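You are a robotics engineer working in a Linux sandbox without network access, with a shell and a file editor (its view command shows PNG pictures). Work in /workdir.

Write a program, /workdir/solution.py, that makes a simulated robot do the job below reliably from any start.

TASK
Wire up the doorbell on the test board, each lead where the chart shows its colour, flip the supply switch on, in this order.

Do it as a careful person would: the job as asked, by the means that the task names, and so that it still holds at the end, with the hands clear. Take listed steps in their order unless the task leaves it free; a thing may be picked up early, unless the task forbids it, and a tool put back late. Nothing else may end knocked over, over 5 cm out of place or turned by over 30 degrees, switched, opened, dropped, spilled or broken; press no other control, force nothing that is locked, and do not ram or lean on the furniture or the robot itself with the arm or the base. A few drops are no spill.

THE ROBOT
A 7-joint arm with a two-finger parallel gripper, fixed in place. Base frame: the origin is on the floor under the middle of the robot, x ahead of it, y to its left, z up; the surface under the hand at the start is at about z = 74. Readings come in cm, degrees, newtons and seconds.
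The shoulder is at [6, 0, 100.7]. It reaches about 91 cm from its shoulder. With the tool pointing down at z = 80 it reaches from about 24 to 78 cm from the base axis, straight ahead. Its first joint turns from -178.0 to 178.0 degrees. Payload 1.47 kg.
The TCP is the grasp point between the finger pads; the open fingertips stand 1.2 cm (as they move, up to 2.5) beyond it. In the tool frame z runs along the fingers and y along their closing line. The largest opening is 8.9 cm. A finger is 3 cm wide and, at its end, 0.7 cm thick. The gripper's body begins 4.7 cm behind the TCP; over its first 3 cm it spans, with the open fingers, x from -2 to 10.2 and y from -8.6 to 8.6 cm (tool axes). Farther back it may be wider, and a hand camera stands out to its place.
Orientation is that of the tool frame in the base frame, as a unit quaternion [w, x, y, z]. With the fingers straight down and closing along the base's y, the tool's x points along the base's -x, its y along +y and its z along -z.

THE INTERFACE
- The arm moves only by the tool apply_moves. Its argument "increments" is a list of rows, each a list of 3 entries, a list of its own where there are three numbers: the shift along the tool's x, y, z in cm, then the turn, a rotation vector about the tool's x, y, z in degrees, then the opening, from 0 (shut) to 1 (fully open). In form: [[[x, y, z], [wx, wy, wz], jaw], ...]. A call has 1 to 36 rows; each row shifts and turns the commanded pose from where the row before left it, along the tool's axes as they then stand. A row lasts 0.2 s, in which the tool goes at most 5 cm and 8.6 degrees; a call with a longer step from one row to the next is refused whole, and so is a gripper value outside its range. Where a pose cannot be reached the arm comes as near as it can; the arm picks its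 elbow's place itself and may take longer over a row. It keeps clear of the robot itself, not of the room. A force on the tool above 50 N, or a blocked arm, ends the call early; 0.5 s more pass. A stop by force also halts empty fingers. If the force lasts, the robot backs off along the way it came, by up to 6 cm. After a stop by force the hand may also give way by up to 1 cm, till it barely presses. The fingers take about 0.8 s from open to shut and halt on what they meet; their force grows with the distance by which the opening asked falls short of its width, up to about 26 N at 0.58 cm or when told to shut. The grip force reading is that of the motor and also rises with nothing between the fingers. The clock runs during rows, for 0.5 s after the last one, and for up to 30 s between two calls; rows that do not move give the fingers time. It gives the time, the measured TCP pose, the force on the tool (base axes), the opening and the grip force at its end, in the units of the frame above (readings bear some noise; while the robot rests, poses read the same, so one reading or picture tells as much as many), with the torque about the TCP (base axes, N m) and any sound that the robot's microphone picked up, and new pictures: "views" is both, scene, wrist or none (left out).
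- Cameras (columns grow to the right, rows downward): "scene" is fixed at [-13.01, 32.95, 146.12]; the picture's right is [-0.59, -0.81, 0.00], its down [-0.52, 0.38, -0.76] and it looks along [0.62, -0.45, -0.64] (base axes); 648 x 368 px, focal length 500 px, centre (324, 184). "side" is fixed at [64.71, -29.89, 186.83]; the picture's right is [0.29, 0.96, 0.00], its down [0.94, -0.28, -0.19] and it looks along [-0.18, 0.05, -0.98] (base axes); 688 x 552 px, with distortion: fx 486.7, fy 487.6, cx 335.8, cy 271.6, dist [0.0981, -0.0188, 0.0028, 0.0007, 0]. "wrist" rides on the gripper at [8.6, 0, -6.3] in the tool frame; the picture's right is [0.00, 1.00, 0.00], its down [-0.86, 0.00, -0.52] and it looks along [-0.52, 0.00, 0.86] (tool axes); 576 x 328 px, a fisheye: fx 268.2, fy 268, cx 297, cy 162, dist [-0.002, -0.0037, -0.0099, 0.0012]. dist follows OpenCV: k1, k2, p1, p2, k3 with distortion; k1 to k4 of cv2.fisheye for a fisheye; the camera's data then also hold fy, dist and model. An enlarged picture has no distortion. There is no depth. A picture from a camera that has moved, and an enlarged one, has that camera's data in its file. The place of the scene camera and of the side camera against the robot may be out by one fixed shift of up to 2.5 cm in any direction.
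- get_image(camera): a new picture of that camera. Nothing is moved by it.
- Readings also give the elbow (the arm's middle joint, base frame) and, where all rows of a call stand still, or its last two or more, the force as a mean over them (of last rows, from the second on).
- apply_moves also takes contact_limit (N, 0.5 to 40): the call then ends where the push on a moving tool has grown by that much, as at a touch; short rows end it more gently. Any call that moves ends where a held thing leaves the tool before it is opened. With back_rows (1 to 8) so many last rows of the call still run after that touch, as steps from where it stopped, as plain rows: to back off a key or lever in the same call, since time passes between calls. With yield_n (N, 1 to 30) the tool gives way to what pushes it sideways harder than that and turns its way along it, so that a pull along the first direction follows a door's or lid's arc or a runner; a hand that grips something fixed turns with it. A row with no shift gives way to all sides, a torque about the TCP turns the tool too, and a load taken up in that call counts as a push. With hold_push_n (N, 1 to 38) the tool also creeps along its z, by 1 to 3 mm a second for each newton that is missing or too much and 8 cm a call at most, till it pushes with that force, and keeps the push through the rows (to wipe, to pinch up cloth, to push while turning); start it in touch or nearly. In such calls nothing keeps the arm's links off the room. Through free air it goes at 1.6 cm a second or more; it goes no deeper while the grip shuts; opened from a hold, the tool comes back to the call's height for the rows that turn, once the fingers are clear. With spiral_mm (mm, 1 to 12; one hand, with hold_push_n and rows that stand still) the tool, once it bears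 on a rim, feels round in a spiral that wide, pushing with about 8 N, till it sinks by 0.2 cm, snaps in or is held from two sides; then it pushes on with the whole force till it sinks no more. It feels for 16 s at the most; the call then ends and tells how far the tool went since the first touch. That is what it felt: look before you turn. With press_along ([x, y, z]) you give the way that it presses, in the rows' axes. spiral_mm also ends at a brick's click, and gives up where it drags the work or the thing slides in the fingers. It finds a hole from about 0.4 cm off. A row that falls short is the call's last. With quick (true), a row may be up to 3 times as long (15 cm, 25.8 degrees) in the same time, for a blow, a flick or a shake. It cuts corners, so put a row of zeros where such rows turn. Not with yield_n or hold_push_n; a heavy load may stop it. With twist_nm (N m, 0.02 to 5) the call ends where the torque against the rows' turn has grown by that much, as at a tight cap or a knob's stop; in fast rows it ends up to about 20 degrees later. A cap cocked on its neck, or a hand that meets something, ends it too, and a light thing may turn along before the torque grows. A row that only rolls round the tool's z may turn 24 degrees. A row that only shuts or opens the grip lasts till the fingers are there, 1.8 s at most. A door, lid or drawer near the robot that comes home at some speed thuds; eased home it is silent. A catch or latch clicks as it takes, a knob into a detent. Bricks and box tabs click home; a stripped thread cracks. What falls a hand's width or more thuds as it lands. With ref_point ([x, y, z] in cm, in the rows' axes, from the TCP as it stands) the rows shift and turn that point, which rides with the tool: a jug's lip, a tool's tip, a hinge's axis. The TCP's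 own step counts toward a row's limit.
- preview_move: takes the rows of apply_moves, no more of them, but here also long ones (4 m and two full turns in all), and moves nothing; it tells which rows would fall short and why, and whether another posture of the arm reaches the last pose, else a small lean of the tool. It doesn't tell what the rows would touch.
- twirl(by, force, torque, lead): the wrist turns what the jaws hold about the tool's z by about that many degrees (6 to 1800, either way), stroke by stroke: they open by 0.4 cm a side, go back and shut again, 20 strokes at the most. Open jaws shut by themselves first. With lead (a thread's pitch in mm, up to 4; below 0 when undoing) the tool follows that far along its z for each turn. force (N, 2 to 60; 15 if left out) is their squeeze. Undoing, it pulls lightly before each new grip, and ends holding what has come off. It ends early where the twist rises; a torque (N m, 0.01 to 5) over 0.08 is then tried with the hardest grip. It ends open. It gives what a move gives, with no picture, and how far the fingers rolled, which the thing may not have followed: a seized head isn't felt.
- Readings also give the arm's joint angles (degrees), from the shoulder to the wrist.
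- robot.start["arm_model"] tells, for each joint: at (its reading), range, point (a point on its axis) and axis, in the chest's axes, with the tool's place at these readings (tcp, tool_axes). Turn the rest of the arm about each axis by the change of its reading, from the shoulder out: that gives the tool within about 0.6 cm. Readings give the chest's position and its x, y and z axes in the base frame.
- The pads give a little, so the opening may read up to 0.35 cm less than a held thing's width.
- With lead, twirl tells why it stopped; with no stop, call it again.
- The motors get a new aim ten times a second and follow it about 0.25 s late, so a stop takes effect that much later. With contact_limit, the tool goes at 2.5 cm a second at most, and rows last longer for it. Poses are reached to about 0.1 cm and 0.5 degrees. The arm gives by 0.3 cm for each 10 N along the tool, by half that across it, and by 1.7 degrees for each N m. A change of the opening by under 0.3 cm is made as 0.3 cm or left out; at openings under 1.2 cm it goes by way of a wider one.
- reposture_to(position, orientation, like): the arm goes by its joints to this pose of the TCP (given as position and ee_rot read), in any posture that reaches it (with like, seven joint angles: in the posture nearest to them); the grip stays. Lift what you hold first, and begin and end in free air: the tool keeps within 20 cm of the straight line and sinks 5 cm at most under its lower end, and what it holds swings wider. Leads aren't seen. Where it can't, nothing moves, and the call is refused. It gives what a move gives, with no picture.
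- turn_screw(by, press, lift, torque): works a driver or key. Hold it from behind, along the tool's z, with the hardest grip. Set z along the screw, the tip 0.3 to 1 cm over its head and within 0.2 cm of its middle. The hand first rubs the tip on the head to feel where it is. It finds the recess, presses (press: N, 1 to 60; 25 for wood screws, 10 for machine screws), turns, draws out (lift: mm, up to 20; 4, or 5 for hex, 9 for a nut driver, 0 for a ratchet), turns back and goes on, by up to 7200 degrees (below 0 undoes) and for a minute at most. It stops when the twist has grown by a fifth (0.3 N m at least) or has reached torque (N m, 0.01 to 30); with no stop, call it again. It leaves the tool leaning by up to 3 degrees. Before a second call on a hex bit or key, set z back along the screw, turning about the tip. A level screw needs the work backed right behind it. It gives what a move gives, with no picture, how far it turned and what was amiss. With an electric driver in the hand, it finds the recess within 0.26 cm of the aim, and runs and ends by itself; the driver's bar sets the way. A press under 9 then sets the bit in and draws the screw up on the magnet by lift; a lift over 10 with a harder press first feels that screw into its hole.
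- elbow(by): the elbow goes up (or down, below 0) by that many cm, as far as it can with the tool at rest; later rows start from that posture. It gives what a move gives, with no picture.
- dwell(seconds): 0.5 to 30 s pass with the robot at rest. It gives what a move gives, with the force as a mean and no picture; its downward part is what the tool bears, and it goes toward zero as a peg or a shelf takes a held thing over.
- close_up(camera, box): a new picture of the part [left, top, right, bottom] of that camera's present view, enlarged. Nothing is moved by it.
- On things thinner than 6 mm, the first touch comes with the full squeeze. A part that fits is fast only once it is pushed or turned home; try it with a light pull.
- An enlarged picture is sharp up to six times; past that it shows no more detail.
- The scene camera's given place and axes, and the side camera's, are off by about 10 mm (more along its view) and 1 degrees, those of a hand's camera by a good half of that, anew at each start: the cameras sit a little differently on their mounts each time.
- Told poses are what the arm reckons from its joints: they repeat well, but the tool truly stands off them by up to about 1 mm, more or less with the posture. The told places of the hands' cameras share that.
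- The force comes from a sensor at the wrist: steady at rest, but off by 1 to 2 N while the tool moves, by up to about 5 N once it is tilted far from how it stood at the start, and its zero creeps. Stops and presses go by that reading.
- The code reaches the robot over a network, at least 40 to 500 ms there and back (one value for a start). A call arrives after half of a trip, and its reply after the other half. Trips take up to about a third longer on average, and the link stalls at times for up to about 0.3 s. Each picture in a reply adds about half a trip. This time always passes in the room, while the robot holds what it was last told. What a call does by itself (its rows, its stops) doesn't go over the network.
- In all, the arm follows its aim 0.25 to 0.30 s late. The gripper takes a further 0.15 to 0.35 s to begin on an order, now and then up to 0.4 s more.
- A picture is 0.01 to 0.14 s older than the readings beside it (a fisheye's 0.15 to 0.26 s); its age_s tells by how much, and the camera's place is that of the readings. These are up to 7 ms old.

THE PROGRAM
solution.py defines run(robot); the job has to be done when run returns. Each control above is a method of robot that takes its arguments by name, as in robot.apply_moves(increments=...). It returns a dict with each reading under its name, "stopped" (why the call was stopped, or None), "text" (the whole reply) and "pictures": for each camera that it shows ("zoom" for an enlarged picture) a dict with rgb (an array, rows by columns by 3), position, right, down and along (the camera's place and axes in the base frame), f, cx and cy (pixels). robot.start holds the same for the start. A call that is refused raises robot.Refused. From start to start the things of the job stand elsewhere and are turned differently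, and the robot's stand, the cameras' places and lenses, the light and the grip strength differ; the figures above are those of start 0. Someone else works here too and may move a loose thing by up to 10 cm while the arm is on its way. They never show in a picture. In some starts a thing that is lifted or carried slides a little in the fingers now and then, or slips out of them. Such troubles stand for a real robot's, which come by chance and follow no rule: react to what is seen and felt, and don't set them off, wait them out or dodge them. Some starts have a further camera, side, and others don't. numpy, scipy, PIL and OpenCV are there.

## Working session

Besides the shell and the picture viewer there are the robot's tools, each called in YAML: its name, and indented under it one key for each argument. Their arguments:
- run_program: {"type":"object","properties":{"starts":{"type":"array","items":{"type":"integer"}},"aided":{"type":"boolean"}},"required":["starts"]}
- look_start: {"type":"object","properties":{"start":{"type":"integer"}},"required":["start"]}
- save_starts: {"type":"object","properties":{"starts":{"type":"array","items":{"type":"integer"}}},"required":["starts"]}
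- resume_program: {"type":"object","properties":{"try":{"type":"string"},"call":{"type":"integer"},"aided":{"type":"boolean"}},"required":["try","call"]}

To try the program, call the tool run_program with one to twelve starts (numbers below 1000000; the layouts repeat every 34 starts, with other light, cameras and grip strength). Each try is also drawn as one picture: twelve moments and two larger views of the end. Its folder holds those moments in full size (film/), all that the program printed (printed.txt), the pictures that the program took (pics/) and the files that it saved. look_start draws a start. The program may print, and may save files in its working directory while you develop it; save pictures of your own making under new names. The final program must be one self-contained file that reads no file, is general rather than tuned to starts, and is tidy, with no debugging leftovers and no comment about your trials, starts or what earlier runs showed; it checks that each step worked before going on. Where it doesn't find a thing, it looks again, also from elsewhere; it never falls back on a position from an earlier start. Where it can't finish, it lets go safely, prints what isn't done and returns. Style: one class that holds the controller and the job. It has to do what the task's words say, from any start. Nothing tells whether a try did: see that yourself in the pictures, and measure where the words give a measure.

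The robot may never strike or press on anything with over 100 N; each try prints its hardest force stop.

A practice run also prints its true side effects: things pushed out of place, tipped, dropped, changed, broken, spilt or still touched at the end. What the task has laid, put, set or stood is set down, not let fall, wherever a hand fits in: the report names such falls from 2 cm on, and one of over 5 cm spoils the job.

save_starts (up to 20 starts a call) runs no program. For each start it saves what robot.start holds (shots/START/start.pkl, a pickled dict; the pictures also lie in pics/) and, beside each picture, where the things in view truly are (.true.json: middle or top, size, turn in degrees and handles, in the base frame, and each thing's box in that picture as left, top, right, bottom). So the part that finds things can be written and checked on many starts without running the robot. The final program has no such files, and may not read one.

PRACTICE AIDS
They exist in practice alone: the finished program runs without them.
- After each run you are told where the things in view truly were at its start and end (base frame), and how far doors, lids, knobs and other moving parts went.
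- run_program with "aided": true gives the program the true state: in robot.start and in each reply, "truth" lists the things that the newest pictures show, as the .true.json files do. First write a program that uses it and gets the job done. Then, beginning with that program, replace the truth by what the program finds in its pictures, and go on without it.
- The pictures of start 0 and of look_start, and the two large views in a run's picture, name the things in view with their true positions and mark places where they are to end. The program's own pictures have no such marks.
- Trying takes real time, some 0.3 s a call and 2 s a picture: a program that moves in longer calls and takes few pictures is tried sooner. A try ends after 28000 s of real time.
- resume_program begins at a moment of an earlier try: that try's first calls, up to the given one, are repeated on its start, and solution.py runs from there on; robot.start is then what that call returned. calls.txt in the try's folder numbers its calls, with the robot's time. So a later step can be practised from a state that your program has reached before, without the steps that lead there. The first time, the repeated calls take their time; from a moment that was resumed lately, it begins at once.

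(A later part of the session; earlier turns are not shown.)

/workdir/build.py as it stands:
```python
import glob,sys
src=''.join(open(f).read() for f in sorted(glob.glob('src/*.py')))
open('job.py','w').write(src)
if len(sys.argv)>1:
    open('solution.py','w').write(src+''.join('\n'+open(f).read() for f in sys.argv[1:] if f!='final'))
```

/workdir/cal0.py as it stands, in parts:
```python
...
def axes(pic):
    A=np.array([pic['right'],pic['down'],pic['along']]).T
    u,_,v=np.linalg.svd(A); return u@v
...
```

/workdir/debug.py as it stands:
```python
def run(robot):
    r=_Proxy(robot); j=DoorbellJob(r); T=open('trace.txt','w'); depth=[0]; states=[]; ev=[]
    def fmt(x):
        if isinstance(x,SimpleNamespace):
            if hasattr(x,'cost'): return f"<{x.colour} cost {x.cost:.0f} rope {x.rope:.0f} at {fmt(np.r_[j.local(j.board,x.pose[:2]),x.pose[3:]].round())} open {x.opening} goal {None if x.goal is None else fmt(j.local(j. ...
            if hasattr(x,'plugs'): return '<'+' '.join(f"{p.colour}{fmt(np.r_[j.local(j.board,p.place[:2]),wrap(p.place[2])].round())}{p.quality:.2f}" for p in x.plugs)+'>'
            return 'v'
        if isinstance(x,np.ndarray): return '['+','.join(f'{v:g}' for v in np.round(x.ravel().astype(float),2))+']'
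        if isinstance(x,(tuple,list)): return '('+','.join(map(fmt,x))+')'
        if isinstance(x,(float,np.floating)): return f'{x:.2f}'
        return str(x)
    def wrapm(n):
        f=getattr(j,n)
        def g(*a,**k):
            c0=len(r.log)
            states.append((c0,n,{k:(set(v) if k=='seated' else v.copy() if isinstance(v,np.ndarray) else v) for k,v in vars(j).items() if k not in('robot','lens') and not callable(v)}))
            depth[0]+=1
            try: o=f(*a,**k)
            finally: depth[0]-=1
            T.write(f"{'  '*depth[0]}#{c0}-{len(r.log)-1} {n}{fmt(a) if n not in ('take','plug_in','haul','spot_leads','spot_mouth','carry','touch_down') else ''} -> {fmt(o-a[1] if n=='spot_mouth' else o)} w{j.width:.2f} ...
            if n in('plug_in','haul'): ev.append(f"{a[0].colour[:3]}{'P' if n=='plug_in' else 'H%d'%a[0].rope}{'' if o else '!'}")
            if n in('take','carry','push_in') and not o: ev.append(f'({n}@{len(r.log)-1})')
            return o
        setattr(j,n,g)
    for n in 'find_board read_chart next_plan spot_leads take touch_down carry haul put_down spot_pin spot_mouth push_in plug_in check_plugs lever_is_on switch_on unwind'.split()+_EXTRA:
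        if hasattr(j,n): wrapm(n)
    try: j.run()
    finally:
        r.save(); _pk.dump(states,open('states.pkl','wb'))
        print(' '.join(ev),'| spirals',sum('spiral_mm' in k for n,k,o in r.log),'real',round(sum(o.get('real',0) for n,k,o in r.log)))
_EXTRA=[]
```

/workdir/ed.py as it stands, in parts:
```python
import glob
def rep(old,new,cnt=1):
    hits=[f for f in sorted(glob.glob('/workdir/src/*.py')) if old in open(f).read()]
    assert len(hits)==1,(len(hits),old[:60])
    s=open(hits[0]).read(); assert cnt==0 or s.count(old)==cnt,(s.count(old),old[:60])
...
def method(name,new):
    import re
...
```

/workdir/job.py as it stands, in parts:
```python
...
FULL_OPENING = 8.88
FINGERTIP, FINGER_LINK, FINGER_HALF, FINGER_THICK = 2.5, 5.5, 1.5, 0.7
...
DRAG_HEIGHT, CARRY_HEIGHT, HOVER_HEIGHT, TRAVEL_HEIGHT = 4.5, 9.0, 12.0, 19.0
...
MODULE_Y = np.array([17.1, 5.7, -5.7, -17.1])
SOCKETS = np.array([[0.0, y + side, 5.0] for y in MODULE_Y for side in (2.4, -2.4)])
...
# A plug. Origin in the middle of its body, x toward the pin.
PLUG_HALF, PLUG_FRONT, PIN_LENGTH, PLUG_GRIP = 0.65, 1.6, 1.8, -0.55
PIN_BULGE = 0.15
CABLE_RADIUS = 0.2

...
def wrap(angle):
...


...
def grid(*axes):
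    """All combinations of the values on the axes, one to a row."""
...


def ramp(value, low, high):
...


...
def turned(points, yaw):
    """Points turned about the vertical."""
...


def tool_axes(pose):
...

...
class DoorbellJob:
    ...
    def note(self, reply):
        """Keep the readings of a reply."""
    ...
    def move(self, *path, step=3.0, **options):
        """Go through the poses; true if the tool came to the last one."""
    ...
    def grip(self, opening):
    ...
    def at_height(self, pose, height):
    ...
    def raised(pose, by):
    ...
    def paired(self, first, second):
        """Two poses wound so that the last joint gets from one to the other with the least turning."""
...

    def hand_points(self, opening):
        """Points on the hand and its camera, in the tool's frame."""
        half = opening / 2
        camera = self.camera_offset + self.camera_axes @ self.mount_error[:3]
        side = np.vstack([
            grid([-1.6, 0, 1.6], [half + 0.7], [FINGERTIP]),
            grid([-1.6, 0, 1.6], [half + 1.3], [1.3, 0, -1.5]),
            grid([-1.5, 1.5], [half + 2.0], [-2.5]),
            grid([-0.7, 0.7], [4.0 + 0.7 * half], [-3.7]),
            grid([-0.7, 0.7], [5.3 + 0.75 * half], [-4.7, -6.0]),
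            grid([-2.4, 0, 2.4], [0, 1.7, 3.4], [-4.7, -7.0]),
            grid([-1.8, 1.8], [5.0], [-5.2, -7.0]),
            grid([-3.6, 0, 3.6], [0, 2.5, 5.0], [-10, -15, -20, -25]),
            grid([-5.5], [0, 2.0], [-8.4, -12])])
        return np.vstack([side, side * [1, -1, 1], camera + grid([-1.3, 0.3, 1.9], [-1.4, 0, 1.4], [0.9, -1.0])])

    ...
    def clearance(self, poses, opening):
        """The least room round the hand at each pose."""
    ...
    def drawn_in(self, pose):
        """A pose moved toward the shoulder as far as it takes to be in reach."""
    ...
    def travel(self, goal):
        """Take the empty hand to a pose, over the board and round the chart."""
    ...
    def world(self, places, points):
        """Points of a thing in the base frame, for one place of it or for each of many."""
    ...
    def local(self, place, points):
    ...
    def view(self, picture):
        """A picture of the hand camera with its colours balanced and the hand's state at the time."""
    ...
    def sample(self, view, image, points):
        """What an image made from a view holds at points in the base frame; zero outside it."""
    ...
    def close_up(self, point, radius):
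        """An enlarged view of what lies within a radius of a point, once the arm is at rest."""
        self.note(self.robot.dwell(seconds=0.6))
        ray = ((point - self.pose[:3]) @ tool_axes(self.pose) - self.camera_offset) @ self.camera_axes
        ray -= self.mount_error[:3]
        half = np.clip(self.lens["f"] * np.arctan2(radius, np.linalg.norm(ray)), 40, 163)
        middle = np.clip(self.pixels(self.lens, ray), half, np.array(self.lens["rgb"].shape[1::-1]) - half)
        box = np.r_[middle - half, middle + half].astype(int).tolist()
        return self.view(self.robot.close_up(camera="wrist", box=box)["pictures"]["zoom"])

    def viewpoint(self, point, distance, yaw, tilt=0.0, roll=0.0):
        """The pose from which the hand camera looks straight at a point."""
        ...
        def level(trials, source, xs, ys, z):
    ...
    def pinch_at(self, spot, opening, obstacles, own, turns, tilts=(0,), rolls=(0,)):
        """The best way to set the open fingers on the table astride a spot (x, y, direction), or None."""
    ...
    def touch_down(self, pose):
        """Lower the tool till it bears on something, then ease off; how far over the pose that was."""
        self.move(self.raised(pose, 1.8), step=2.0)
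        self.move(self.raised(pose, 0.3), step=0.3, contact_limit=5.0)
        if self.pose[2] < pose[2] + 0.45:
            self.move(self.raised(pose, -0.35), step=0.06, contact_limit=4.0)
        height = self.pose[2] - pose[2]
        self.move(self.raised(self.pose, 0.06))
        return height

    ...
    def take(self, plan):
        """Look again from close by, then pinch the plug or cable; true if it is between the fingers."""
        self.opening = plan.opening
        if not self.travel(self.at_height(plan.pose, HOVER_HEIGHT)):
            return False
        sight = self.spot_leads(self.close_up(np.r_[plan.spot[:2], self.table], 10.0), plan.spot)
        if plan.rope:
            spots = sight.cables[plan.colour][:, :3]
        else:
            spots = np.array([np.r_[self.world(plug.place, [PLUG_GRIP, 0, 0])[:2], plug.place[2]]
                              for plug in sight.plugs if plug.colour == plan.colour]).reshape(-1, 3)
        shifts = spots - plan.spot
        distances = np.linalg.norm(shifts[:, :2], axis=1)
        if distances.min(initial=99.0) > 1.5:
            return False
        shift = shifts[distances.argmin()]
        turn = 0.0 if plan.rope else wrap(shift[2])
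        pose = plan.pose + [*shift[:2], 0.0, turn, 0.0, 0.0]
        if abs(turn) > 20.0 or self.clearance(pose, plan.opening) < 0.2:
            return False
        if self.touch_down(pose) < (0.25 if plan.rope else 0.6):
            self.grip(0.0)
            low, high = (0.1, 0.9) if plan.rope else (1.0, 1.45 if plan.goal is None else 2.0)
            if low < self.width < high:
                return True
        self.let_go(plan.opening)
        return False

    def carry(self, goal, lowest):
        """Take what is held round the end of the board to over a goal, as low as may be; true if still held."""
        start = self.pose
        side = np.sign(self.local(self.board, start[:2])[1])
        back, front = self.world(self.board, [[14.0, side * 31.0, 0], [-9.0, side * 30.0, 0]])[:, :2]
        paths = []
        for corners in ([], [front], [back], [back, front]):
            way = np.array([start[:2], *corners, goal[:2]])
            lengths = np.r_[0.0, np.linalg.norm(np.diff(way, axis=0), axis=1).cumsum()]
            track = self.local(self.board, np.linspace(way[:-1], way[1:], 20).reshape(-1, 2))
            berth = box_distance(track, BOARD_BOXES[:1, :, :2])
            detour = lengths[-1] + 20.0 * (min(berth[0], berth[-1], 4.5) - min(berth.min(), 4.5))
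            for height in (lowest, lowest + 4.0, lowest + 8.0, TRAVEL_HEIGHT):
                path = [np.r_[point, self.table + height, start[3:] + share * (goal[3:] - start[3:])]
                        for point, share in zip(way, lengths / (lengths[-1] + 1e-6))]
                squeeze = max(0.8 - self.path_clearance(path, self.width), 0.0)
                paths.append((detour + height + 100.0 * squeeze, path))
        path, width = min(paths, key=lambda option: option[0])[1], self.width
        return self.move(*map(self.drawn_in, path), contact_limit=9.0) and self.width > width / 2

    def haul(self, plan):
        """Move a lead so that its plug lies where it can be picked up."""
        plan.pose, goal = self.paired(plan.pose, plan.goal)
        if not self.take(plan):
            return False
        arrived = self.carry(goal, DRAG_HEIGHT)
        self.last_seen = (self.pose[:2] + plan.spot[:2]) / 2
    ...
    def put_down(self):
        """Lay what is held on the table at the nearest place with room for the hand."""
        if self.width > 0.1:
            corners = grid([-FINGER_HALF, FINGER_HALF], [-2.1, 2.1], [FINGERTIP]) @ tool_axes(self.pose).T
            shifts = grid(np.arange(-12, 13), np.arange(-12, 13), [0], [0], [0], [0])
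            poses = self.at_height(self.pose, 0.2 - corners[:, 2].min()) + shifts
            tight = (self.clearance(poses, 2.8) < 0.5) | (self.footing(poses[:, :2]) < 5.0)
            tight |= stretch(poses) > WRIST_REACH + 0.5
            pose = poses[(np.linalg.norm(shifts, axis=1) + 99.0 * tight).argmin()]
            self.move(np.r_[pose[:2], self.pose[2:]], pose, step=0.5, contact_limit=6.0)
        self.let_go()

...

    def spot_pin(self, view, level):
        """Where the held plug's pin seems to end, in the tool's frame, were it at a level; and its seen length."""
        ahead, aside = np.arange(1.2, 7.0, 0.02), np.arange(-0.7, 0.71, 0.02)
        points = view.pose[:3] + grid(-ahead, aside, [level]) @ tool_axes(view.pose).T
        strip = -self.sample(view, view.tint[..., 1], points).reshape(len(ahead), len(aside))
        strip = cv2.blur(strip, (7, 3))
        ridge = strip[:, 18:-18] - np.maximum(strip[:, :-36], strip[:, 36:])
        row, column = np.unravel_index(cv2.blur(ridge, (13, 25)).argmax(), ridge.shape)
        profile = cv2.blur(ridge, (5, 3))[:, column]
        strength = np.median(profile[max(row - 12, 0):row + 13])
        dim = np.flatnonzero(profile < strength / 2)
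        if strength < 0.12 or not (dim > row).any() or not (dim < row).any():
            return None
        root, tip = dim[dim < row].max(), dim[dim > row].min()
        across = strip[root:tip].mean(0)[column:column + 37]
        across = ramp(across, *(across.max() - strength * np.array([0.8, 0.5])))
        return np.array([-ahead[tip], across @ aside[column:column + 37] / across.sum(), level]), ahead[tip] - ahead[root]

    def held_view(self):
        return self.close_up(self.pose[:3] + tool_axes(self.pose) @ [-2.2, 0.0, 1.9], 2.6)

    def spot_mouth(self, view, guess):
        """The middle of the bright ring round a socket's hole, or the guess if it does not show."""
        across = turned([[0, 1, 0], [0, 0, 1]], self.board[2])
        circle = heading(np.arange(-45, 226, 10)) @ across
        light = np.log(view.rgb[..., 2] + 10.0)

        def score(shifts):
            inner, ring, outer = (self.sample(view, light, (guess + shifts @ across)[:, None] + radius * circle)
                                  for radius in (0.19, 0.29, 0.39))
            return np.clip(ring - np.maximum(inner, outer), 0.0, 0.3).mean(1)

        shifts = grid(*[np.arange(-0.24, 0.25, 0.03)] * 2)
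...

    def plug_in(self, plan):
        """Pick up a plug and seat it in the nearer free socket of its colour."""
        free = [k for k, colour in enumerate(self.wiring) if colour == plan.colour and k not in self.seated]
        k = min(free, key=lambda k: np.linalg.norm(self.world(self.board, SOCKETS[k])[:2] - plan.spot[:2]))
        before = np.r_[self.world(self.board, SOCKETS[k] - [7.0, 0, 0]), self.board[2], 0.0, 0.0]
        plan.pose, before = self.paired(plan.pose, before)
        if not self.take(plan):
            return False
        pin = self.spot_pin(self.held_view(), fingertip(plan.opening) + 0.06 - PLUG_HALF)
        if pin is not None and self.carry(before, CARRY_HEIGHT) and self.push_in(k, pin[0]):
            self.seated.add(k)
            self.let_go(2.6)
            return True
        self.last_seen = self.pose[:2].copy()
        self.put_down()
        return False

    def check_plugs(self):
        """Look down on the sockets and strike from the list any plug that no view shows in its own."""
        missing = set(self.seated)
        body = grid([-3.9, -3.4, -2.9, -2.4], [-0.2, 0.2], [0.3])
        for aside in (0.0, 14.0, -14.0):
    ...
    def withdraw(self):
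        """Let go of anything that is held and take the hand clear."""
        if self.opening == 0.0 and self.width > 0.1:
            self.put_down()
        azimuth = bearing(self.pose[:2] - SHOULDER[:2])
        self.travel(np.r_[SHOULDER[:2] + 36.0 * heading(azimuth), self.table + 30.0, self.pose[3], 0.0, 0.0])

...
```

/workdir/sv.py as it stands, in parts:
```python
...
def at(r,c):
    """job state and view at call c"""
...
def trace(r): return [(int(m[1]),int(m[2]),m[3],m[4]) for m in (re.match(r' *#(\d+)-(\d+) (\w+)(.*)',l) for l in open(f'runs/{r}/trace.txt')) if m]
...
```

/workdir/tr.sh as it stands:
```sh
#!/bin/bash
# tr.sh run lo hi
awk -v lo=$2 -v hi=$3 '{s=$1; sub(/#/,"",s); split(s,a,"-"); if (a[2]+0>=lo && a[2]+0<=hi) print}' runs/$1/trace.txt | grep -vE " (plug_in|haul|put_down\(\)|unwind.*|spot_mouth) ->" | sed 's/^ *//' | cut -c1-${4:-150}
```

View /workdir/v/a.png

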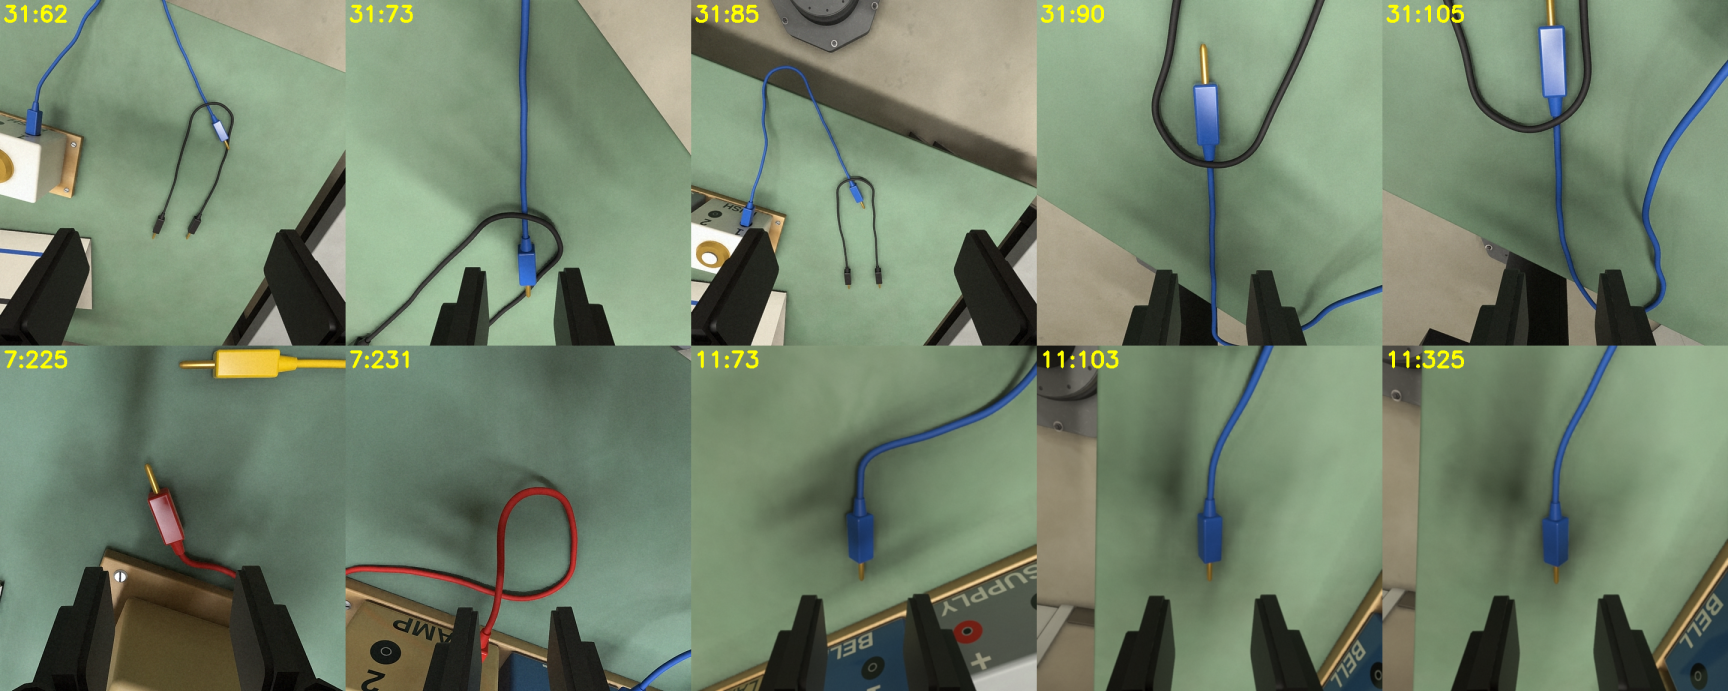

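```bash
cd /workdir && cp -r src src_v1 && python3 - <<'E'
from ed import *
rep('''PLUG_HALF, PLUG_FRONT, PIN_LENGTH, PLUG_GRIP = 0.65, 1.6, 1.8, -0.55
PIN_BULGE = 0.15
CABLE_RADIUS = 0.2''','''PLUG_HALF, PLUG_FRONT, PLUG_GRIP = 0.65, 1.6, -0.55
PIN_LENGTH, PIN_RADIUS = 1.8, 0.2
CABLE_LENGTH, CABLE_RADIUS = 44.0, 0.2''')
rep('''    def hand_points(self, opening):
        """Points on the hand and its camera, in the tool's frame."""
        half = opening / 2
        camera = self.camera_offset + self.camera_axes @ self.mount_error[:3]
''','''    def camera_seat(self):
        """Where the hand camera sits in the tool's frame."""
        return self.camera_offset + self.camera_axes @ self.mount_error[:3]

    def hand_points(self, opening):
        """Points on the hand and its camera, in the tool's frame."""
        half, camera = opening / 2, self.camera_seat()
''')
rep('''        ray = ((point - self.pose[:3]) @ tool_axes(self.pose) - self.camera_offset) @ self.camera_axes
        ray -= self.mount_error[:3]
''','''        ray = ((point - self.pose[:3]) @ tool_axes(self.pose) - self.camera_seat()) @ self.camera_axes
''')
method('spot_pin','''
    def spot_pin(self, view, level):
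        """The held plug's tip, the camera's ray to it and its pitch, in the tool's frame; None if it is hidden.

        The pitch follows from how much of the pin shows beyond the body. How far along the ray the
        tip lies does not show, so the body's front is taken to be at a given level.
        """
        ahead, aside = np.arange(1.6, 5.8, 0.02), np.arange(-0.7, 0.71, 0.02)
        points = view.pose[:3] + grid(-ahead, aside, [level]) @ tool_axes(view.pose).T
        brass = np.clip(-self.sample(view, view.tint[..., 1], points), 0.15, 0.9)
        brass = cv2.blur(brass.reshape(len(ahead), len(aside)), (7, 3))
        ridge = brass[:, 18:-18] - np.maximum(brass[:, :-36], brass[:, 36:])
        row, column = np.unravel_index(cv2.blur(ridge, (13, 25)).argmax(), ridge.shape)
        profile = cv2.blur(ridge, (5, 3))[:, column]
        strength = np.median(profile[max(row - 12, 0):row + 13])
        dim = np.flatnonzero(profile < strength / 2)
        if strength < 0.12 or not (dim > row).any() or not (dim < row).any():
            return None
        first, last = dim[dim < row].max(), dim[dim > row].min()
        across = brass[first:last].mean(0)[column:column + 37]
        across = ramp(across, *(across.max() - strength * np.array([0.8, 0.5])))
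        middle = across @ aside[column:column + 37] / across.sum()
        root, end = ([-ahead[k], middle, level] - self.camera_seat() for k in (first, last))
        ray, shank = end / np.linalg.norm(end), PIN_LENGTH - PIN_RADIUS
        under = np.array([ray[2], 0.0, -ray[0]])
        shown = (root @ under) / (root @ ray) * (end @ ray - shank)
        pitch = (np.arcsin(min((shown - PIN_RADIUS) / np.hypot(shank, PLUG_HALF), 1.0))
                 + np.arctan2(PLUG_HALF, shank) - np.arcsin(ray[2]))
        tip = self.camera_seat() + end + PIN_RADIUS * (under - [np.cos(pitch), 0.0, np.sin(pitch)])
        tip += ray * (level - PIN_LENGTH * np.sin(pitch) - tip[2]) / ray[2]
        return SimpleNamespace(tip=tip, ray=ray, pitch=np.degrees(pitch))
''')
E
python3 build.py; cat > t_pin.py <<'E'
from sv import *; import glob,sys
A=[]
for r in sorted(glob.glob('runs/010*')):
    r=r[5:]; out=[]; prev=None
    for a,b,name,rest in trace(r):
        if name=='take': prev='take'
        if name=='spot_pin':
            j,v=at(r,b); p=j.spot_pin(v,1.89)
            s='None' if p is None else f'{p.pitch:.1f}'
            out.append((f' {s}' if prev=='take' else f'>{s}')+(f'@{b}' if p is None or abs(p.pitch-1)>2.5 else ''))
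            if p is not None and prev=='take' and abs(p.pitch)<4: A.append([p.pitch,*p.tip])
            prev=None
    print(r[9:]+':',''.join(out))
print(np.mean(A,0),np.std(A,0))
E
python3 t_pin.py
```

```text
10:  1.3>1.3 2.1>2.5 2.2>3.0 2.1>2.5 1.2>1.9 1.4>2.6 1.2>2.0 1.7>2.4
11:  1.8>2.2 2.2>2.6 2.6>4.4@381 1.1>5.2@406 2.1>2.9 2.0>2.1 1.8>2.6 1.9>2.7 1.7>2.8
12:  2.1>2.1 1.3>1.7 0.8>1.2 2.0>2.4 1.6>2.0 1.6>2.1 0.4>0.9 0.5>1.0
17:  2.3>2.7 1.8>2.7 1.8>2.2 1.7>2.1 1.2>5.0@258 0.7>2.0
22:  2.9>2.6 2.0>2.0 1.9>1.9 1.8>2.2 1.4>1.7 1.3>3.0 2.2>3.0 1.0>1.5
25:  1.1>2.2 1.0>3.8@61 1.7>2.1 1.8>4.1@110 -10.0@135>-9.9@139 -8.9@160>-8.6@164 2.6>3.0 1.1>1.9 1.4>2.2 2.1>4.3@517 -6.7@555>-6.4@559 -7.4@602>-7.1@606 -9.8@642 -10.2@694>-7.1@698 -6.6@759>-6.6@763 -3.5@848>-3.1@852
26:  1.9>2.8 1.6>2.0 2.1>2.1 2.1>2.1 2.1>2.5 2.1>2.1 1.3>5.3@262 2.2>2.6 1.8>2.5
3:  2.1>2.5 1.6>1.2 1.4>1.4 1.6>2.9 -1.9@155>-1.8@159 2.2>5.1@185 1.7>1.7 1.4>3.9@274 1.8>12.7@332 -10.4@350>-9.6@354 None@488 None@525 -15.5@613>-1.9@617
31:  1.9>2.3 2.5>3.3 1.8>2.2 2.4>4.2@313 1.4>1.7 3.5@422>4.2@426 1.7>2.0 1.4>2.1
5:  1.8>2.6 1.7>2.6 1.9>4.7@88 1.7>7.1@149 1.6>1.6 1.7>1.6 1.0>6.4@358 -4.4@381>-4.0@385 -5.9@406>-5.5@410 -7.2@431>-6.4@435 2.7>3.0 None@554 None@574 None@609 None@629 None@664 None@699 None@715 None@750 None@766 None@801
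7:  1.3>1.7 0.5>0.5 1.2>1.6 2.0>2.3 2.3>2.3 1.0>1.8 2.0>2.1 2.0>2.8
9:  1.3>1.7 1.3>1.8 1.0>1.4 1.4>2.1 2.4>2.4 0.9>1.3 1.2>1.2 1.8>1.8 0.4>5.4@346 0.6>1.1
[ 1.58511771e+00 -3.88300179e+00 -7.01418156e-04  1.84021100e+00] [0.83014543 0.11842114 0.02612294 0.02606851]
```

```bash
cd /workdir && python3 - <<'E'
from ed import *
rep('''PLUG_HALF, PLUG_FRONT, PLUG_GRIP = 0.65, 1.6, -0.55''','''PLUG_HALF, PLUG_EDGE, PLUG_FRONT, PLUG_GRIP = 0.65, 0.6, 1.6, -0.55''')
rep('''np.hypot(shank, PLUG_HALF), 1.0))
                 + np.arctan2(PLUG_HALF, shank)''','''np.hypot(shank, PLUG_EDGE), 1.0))
                 + np.arctan2(PLUG_EDGE, shank)''')
method('push_in','''
    def pin_pose(self, tip, point, tilt=0.0):
        """The pose, square to the board, that puts a held tip at a point given in the board's frame."""
        pose = np.r_[self.world(self.board, point), self.pose[3] + wrap(self.board[2] - self.pose[3]), tilt, 0.0]
        pose[:3] -= tool_axes(pose) @ tip
        return pose

    def depth(self, tip):
        """How far a held tip is past the board's face."""
        return self.local(self.board, self.pose[:3] + tool_axes(self.pose) @ tip)[0]

    def nudge(self, shift, **options):
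        """Shift the tool along the board's axes."""
        return self.move(self.pose + np.r_[turned(shift, self.board[2]), 0.0, 0.0, 0.0], **options)

    def aim_pin(self, k, pin):
        """Bring the held pin, level, to just before a socket; gives the pin as it now sits, or None."""
        level = pin.tip[2] + PIN_LENGTH * np.sin(np.radians(pin.pitch))
        if not self.move(self.pin_pose(pin.tip, SOCKETS[k] + [-1.6, 0, 0.6], -pin.pitch), step=1.0, contact_limit=6.0):
            return None
        view = self.held_view()
        pin = self.spot_pin(view, level) or pin
        mouth = self.local(self.board, self.spot_mouth(view, self.world(self.board, SOCKETS[k])))
        if self.clearance(self.pin_pose(pin.tip, mouth + [PIN_LENGTH, 0, 0], -pin.pitch), self.width) < -0.3:
            return None
        self.move(self.pin_pose(pin.tip, mouth + [-1.2, 0, -0.6], -pin.pitch), step=0.5)
        if self.nudge([2.6, 0, 0], step=0.08, contact_limit=3.5):
            return None
        pin.tip = pin.tip - pin.ray * self.depth(pin.tip) / (self.depth(pin.tip + pin.ray) - self.depth(pin.tip))
        self.move(*[self.pin_pose(pin.tip, mouth + [-0.6, 0, z], -pin.pitch) for z in (-0.6, 0.0)], step=0.3)
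        self.move(self.pin_pose(pin.tip, mouth + [-0.2, 0, 0], -pin.pitch), step=0.3)
        return pin

    def feel_in(self, tip):
        """Push the held plug on in short steps, giving way to side loads; true if it snapped home."""
        unloaded, load, self.heard = self.force, np.zeros(3), ""
        for _ in range(24):
            self.nudge(np.r_[0.2, 0.018 * load[1:] + [0.0, 0.06 * (load[0] < -5.0)]])
            load = turned(self.force - unloaded, -self.board[2])
            if -load[0] > (10.0 if "snap" in self.heard or self.depth(tip) < 0.7 else 24.0):
                break
        self.nudge([0.035 * load[0], 0.0, 0.01 * load[0]])
        return "snap" in self.heard

    def press_home(self, k, gap):
        """Take a fresh hold of a plug that stands out of its socket by a gap, and push it in."""
        tip = np.array([PLUG_GRIP - PLUG_FRONT - PIN_LENGTH, 0.0, FINGERTIP - 0.9])
        pose = self.pin_pose(tip, SOCKETS[k] + [PIN_LENGTH - gap, 0, 0])
        self.grip(2.6)
        if not self.move(pose, step=0.5, contact_limit=5.0):
            return False
        self.grip(0.0)
        return self.width > 1.0 and self.feel_in(tip)

    def push_in(self, k, pin):
        """Put the held plug into a socket; true once it has snapped home."""
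        for _ in range(4):
            pin = self.aim_pin(k, pin) if self.opening == 0.0 and self.width > 1.0 else None
            if pin is None:
                return False
            if self.feel_in(pin.tip):
                return True
            if self.depth(pin.tip) > 0.8 and self.press_home(k, 0.7):
                return True
            self.nudge([-1.6 - self.depth(pin.tip), 0, 0], step=0.3)
        return False

    def pick_plug(self, plan):
        """Take a plug so that its pin shows, and give the pin; one that lies nose down is taken leaning."""
        for lean in (0.0, -16.0):
            if lean:
                self.let_go(plan.opening)
                turn = plan.pose[3] - plan.spot[2]
                pinch = self.pinch_at(plan.spot, plan.opening, np.zeros((0, 3)), False, [turn], [lean])
                if pinch is None:
                    return None
                plan.pose = pinch.pose
            if not self.take(plan):
                return None
            up = tool_axes(self.pose)[2]
            level = (self.table + self.width / 2 - self.pose[2] + (PLUG_FRONT - PLUG_GRIP) * up[0]) / up[2]
            pin = self.spot_pin(self.held_view(), level)
            if pin is not None:
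                return pin
        self.let_go(plan.opening)
        return None
''')
method('plug_in','''
    def plug_in(self, plan):
        """Pick up a plug and seat it in the farther free socket of its colour, so that the lead stays untwisted."""
        free = [k for k, colour in enumerate(self.wiring) if colour == plan.colour and k not in self.seated]
        k = max(free, key=lambda k: np.linalg.norm(self.world(self.board, SOCKETS[k])[:2] - plan.spot[:2]))
        berth = 14.0 if len(free) > 1 else 8.0
        before = np.r_[self.world(self.board, SOCKETS[k] - [berth, 0, 0]), self.board[2], 0.0, 0.0]
        plan.pose, before = self.paired(plan.pose, before)
        pin = self.pick_plug(plan)
        if pin is None:
            return False
        if self.carry(before, CARRY_HEIGHT) and self.push_in(k, pin):
            self.seated.add(k)
            self.let_go(2.6)
            return True
        self.last_seen = (self.pose[:2] + plan.spot[:2]) / 2
        if self.holding():
            self.carry(plan.pose, CARRY_HEIGHT)
        self.put_down()
        return False
''')
method('let_go','''
    def holding(self):
        return self.opening == 0.0 and self.width > 0.1

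    def let_go(self, opening=2.8):
        """Open and lift off, giving way to a cable that has caught on a finger."""
        self.grip(opening)
        for _ in range(4):
            low, unloaded = self.pose, self.force
            if self.move(self.at_height(low, max(HOVER_HEIGHT + 2.0, low[2] - self.table)), contact_limit=5.0):
                return
            pull = (self.force - unloaded)[:2]
            slack = low + np.r_[4.0 * pull / max(np.linalg.norm(pull), 2.0), 1.0, 0.0, 0.0, 0.0]
            if self.clearance(slack, opening) > 0.5:
                self.move(slack, contact_limit=8.0)
''')
rep('''        path, width = min(paths, key=lambda option: option[0])[1], self.width
        return self.move(*map(self.drawn_in, path), contact_limit=9.0) and self.width > width / 2
''','''        path, width = min(paths, key=lambda option: option[0])[1], self.width
        for corner in path:
            last = self.pose
            if not self.move(self.drawn_in(corner), contact_limit=6.0):
                share = 5.0 / max(np.linalg.norm((last - self.pose)[:3]), 5.0)
                self.move(self.pose + share * (last - self.pose), contact_limit=9.0)
                return False
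        return self.width > width / 2
''')
rep('''        if self.width > 0.1:
            corners''','''        if self.holding():
            corners''')
rep('''        if self.opening == 0.0 and self.width > 0.1:
            self.put_down()''','''        if self.holding():
            self.put_down()''')
rep('''            pin = self.aim_pin(k, pin) if self.opening == 0.0 and self.width > 1.0 else None''','''            pin = self.aim_pin(k, pin) if self.holding() else None''')
rep('''(1.0, 1.45 if plan.goal is None else 2.0)''','''(1.0, 2.0)''')
rep('''        self.move(self.raised(pose, 1.8), step=2.0)
        self.move(self.raised(pose, 0.3), step=0.3, contact_limit=5.0)''','''        self.move(self.raised(pose, 5.0), step=2.0)
        self.move(self.raised(pose, 0.3), step=0.3, contact_limit=5.0)''')
E
python3 - <<'E'
s=open('/workdir/debug.py').read()
s=s.replace("            if hasattr(x,'plugs')","            if hasattr(x,'pitch'): return f'<{fmt(x.tip)} {x.pitch:.1f}>'\n            if hasattr(x,'plugs')")
s=s.replace("spot_mouth push_in","spot_mouth aim_pin feel_in press_home pick_plug plug_gap push_in").replace("('take','carry','push_in')","('take','carry','aim_pin','feel_in')")
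s=s.replace("'carry','touch_down')","'carry','touch_down','aim_pin','feel_in','pick_plug','push_in','spot_pin')").replace("'| spirals',sum('spiral_mm' in k for n,k,o in r.log),","'|',")
open('/workdir/debug.py','w').write(s)
E
cat > e2.py <<'E'
def exp(j,r):
    k=np.abs(SOCKETS[:,1]-j.local(j.board,j.pose[:2])[1]).argmin()
    pin=j.spot_pin(j.held_view(),1.89)
    ok=j.push_in(k,pin); print(ok)
    j.seated.add(k); j.let_go(2.6); j.opening=FULL_OPENING
    for y in MODULE_Y:
        j.travel(j.viewpoint(j.world(j.board,[7.0,y,5.0]),23.0,j.board[2],-12.0))
        j.close_up(j.world(j.board,[-1.5,y,5.0]),4.5)
    print(open('trace.txt').read())
E
python3 mkres.py e2.py 010_start3:329 010_start5:146 010_start9:343 010_start25:556; ./tr.sh 010_start3 326 333; ./tr.sh 010_start9 341 346
```

```text
#317-326 take -> True w1.33
#329-328 spot_pin(v,1.88) -> ([-4.18,0,1.88],1.14) w1.33
#329-329 carry -> True w1.29
#333-332 spot_pin(v,1.88) -> ([-4.7,-0.01,1.88],1.60) w1.29
#330-332 push_in(4,[-4.18,0,1.88]) -> False w1.29
#343-342 spot_pin(v,1.91) -> ([-4.18,-0.01,1.91],1.08) w1.33
#343-343 carry -> True w1.27
#347-346 spot_pin(v,1.91) -> ([-4.78,0.02,1.91],1.30) w1.27
#344-346 push_in(4,[-4.18,-0.01,1.91]) -> False w1.27
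```

resume_program:
  try: "010_start3"
  call: 329

```text
start 3: the program ran to its end; ended at 882 s after 52 calls; force stops 0; side effects: none; picture: runs/013_start3/film.png
truly, at the start (base frame, cm): patch lead middle [53.9, 34.5, 74.3]; banana plug middle [66.9, 39.3, 74.6], turned -82.0 degrees; banana plug middle [67.0, 33.5, 74.7], turned -76.0 degrees; patch lead middle [63.9, 27.0, 74.4]; banana plug middle [77.3, 26.9, 74.6], turned -103.0 degrees; banana plug middle [76.0, 20.7, 74.6], turned -106.0 degrees; patch lead middle [45.1, -36.4, 74.3]; banana plug middle [58.6, -35.8, 74.6], turned -101.0 degrees; banana plug middle [57.5, -41.9, 74.6], turned -101.0 degrees; patch lead middle [66.9, -42.4, 74.3]; banana plug middle [78.8, -35.4, 74.6], turned -79.0 degrees; banana plug middle [80.0, -41.5, 74.6], turned -79.0 degrees; supply switch middle [61.7, 0.7, 84.0], turned to -26.0 degrees (shut -26.0, open 26.0)
truly, at the end (base frame, cm): patch lead middle [44.3, 3.6, 76.5]; banana plug middle [56.3, 2.1, 79.0], turned -90.0 degrees; banana plug middle [56.2, 8.7, 79.0], turned -90.0 degrees; patch lead middle [47.1, 2.2, 77.5]; banana plug middle [56.2, 13.5, 79.0], turned -89.0 degrees; banana plug middle [56.3, -9.3, 79.0], turned -90.0 degrees; patch lead middle [45.7, -11.7, 76.7]; banana plug middle [56.3, -20.7, 79.0], turned -90.0 degrees; banana plug middle [56.3, -2.7, 79.0], turned -90.0 degrees; patch lead middle [44.7, -19.9, 76.7]; banana plug middle [56.3, -25.5, 79.0], turned -90.0 degrees; banana plug middle [56.3, -14.1, 79.0], turned -90.0 degrees; supply switch middle [61.7, 0.7, 84.0], turned to -26.0 degrees (shut -26.0, open 26.0); wiring chart middle [91.6, -8.5, 87.3], turned -86.0 degrees
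truly, parts that move: supply switch turns from -26 (shut) to 26 (open) degrees: -26 at the start, -26 to -26 on the way, -26 at the end
True
#3-2 spot_pin -> <[-4.06,-0.03,1.9] -0.4> w1.29
    #6-5 spot_pin -> <[-4.08,-0.01,1.55] 11.0> w1.29
    #6-5 spot_mouth -> [-0,-0.04,-0.04] w1.29
  #3-9 aim_pin -> <[-3.88,-0,1.42] 11.0> w1.29
  #10-24 feel_in -> False w1.29
    #28-36 feel_in -> True w1.33
  #25-36 press_home(4,0.70) -> True w1.33
#3-36 push_in -> True w1.33

(feel_in@24) | real 71
```

```bash
cd /workdir && cat > lf.py <<'E'
import sys; from sv import *
r,rg=sys.argv[1].split(':'); lo,hi=map(int,rg.split('-'))
j,_=at(r,lo); L,S=raw(r); T=[t for t in trace(r) if t[2]=='aim_pin' and t[0]<=hi and 'None' not in t[3]]
tip=np.array(eval(re.search(r'<(\[.*?\])',T[-1][3])[1]))
f=lambda x,n=2:','.join(f'{v:g}' for v in np.round(x,n)+0)
T0=None
for i in range(lo,hi+1):
    n,k,o=L[i]
    if n!='apply_moves': continue
    j.heard=''; j.note(o); A=tool_axes(j.pose)
    if T0 is None: T0=np.array(o['torque']); F0=j.force
    F=j.force-F0
    print(i,f(j.local(j.board,j.pose[:3]+A@tip)),'|',f(wrap(j.pose[3:]),1),'F',f(F,0),'T',f((np.array(o['torque'])-T0)*100-np.cross(A@(tip+[0.5,0,0]),F),0),'stop' if o['stopped'] else '',j.heard[7:])
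E
python3 lf.py 013_start3:6-36; python3 lp.py 4 0.7 013_start3:40-52
```

```text
6 -1.31,-3.34,4.53 | -0.2,-10.7,0 F 0,0,0 T 0,0,0  
7 0,-3.29,4.41 | -0.3,-10.9,0 F -1,0,0 T 0,-3,0 stop 
8 -0.54,-3.4,5.04 | -0.3,-10.8,0 F 0,0,0 T 0,-3,0  
9 -0.3,-3.29,4.85 | 0.1,-11.5,0.1 F 0,0,0 T 2,0,0  
10 -0.14,-3.27,4.89 | 0.1,-11.5,0.1 F 0,0,0 T 2,-2,0  
11 0.19,-3.26,4.94 | 0.2,-11.4,0.1 F 0,0,0 T 3,-1,1  
12 0.34,-3.29,4.94 | 0.1,-11.5,0.1 F 0,0,0 T 2,-2,0  
13 0.44,-3.28,4.97 | 0.1,-11.5,0.1 F -2,0,2 T 3,-1,-1  
14 0.54,-3.29,4.97 | 0.1,-11.7,0.1 F -4,1,2 T 0,-2,0  
15 0.81,-3.28,4.95 | 0.2,-11.6,0.1 F -3,0,1 T 1,-5,1  
16 0.86,-3.29,4.96 | 0.1,-11.8,0.1 F -5,0,1 T 3,-6,0  
17 0.95,-3.29,4.93 | 0.1,-11.9,0.1 F -7,0,2 T 1,-7,-1  
18 0.95,-3.29,4.93 | 0.1,-12.2,0.2 F -12,1,2 T 3,-11,0  
19 0.95,-3.29,4.91 | 0.1,-12.5,0.2 F -15,0,2 T 2,-16,3  
20 0.96,-3.29,4.92 | 0.1,-12.5,0.2 F -18,0,3 T 4,-18,2  
21 0.95,-3.29,4.9 | 0,-12.9,0.2 F -19,0,0 T 2,-24,2  
22 0.98,-3.28,4.87 | 0,-13.2,0.2 F -23,0,2 T 1,-17,4  
23 1,-3.28,4.85 | 0,-13.7,0.3 F -26,2,0 T 0,-17,-1  
24 1.09,-3.28,4.83 | -0.1,-12.5,0 F -7,-2,-5 T 0,-7,0  
25 1.1,-3.29,4.85 | -0.1,-12.4,0 F 0,0,0 T 0,-2,2  
26 1.52,-3.21,5.67 | 0.3,1,0.3 F 0,0,0 T 4,-3,4  
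27 1.54,-3.29,5.72 | 0.1,1.3,0.2 F 0,-1,0 T 1,-3,-1  
28 1.55,-3.27,5.7 | 0.1,0.9,0.3 F -4,-2,3 T 2,3,3  
29 1.56,-3.28,5.73 | 0.1,0.7,0.3 F -7,-2,4 T 3,8,2  
30 1.57,-3.28,5.72 | 0.1,0.5,0.3 F -9,-2,4 T 4,12,1  
31 1.67,-3.3,5.71 | 0.1,0.2,0.5 F -11,-1,4 T 5,12,3  
32 1.77,-3.29,5.7 | 0.1,0,0.5 F -13,-1,3 T 4,13,3  
33 1.85,-3.27,5.7 | 0,-0.2,0.5 F -14,-1,2 T 4,9,3  
34 2.28,-3.27,5.73 | 0.1,-0.1,0.3 F -8,-2,-2 T 1,3,3  snap
35 2.32,-3.28,5.73 | 0.1,-0.3,0.5 F -12,-1,0 T 4,8,0  
36 2.31,-3.27,5.75 | 0.1,0.1,0.3 F -4,-2,-3 T 3,3,0  
```

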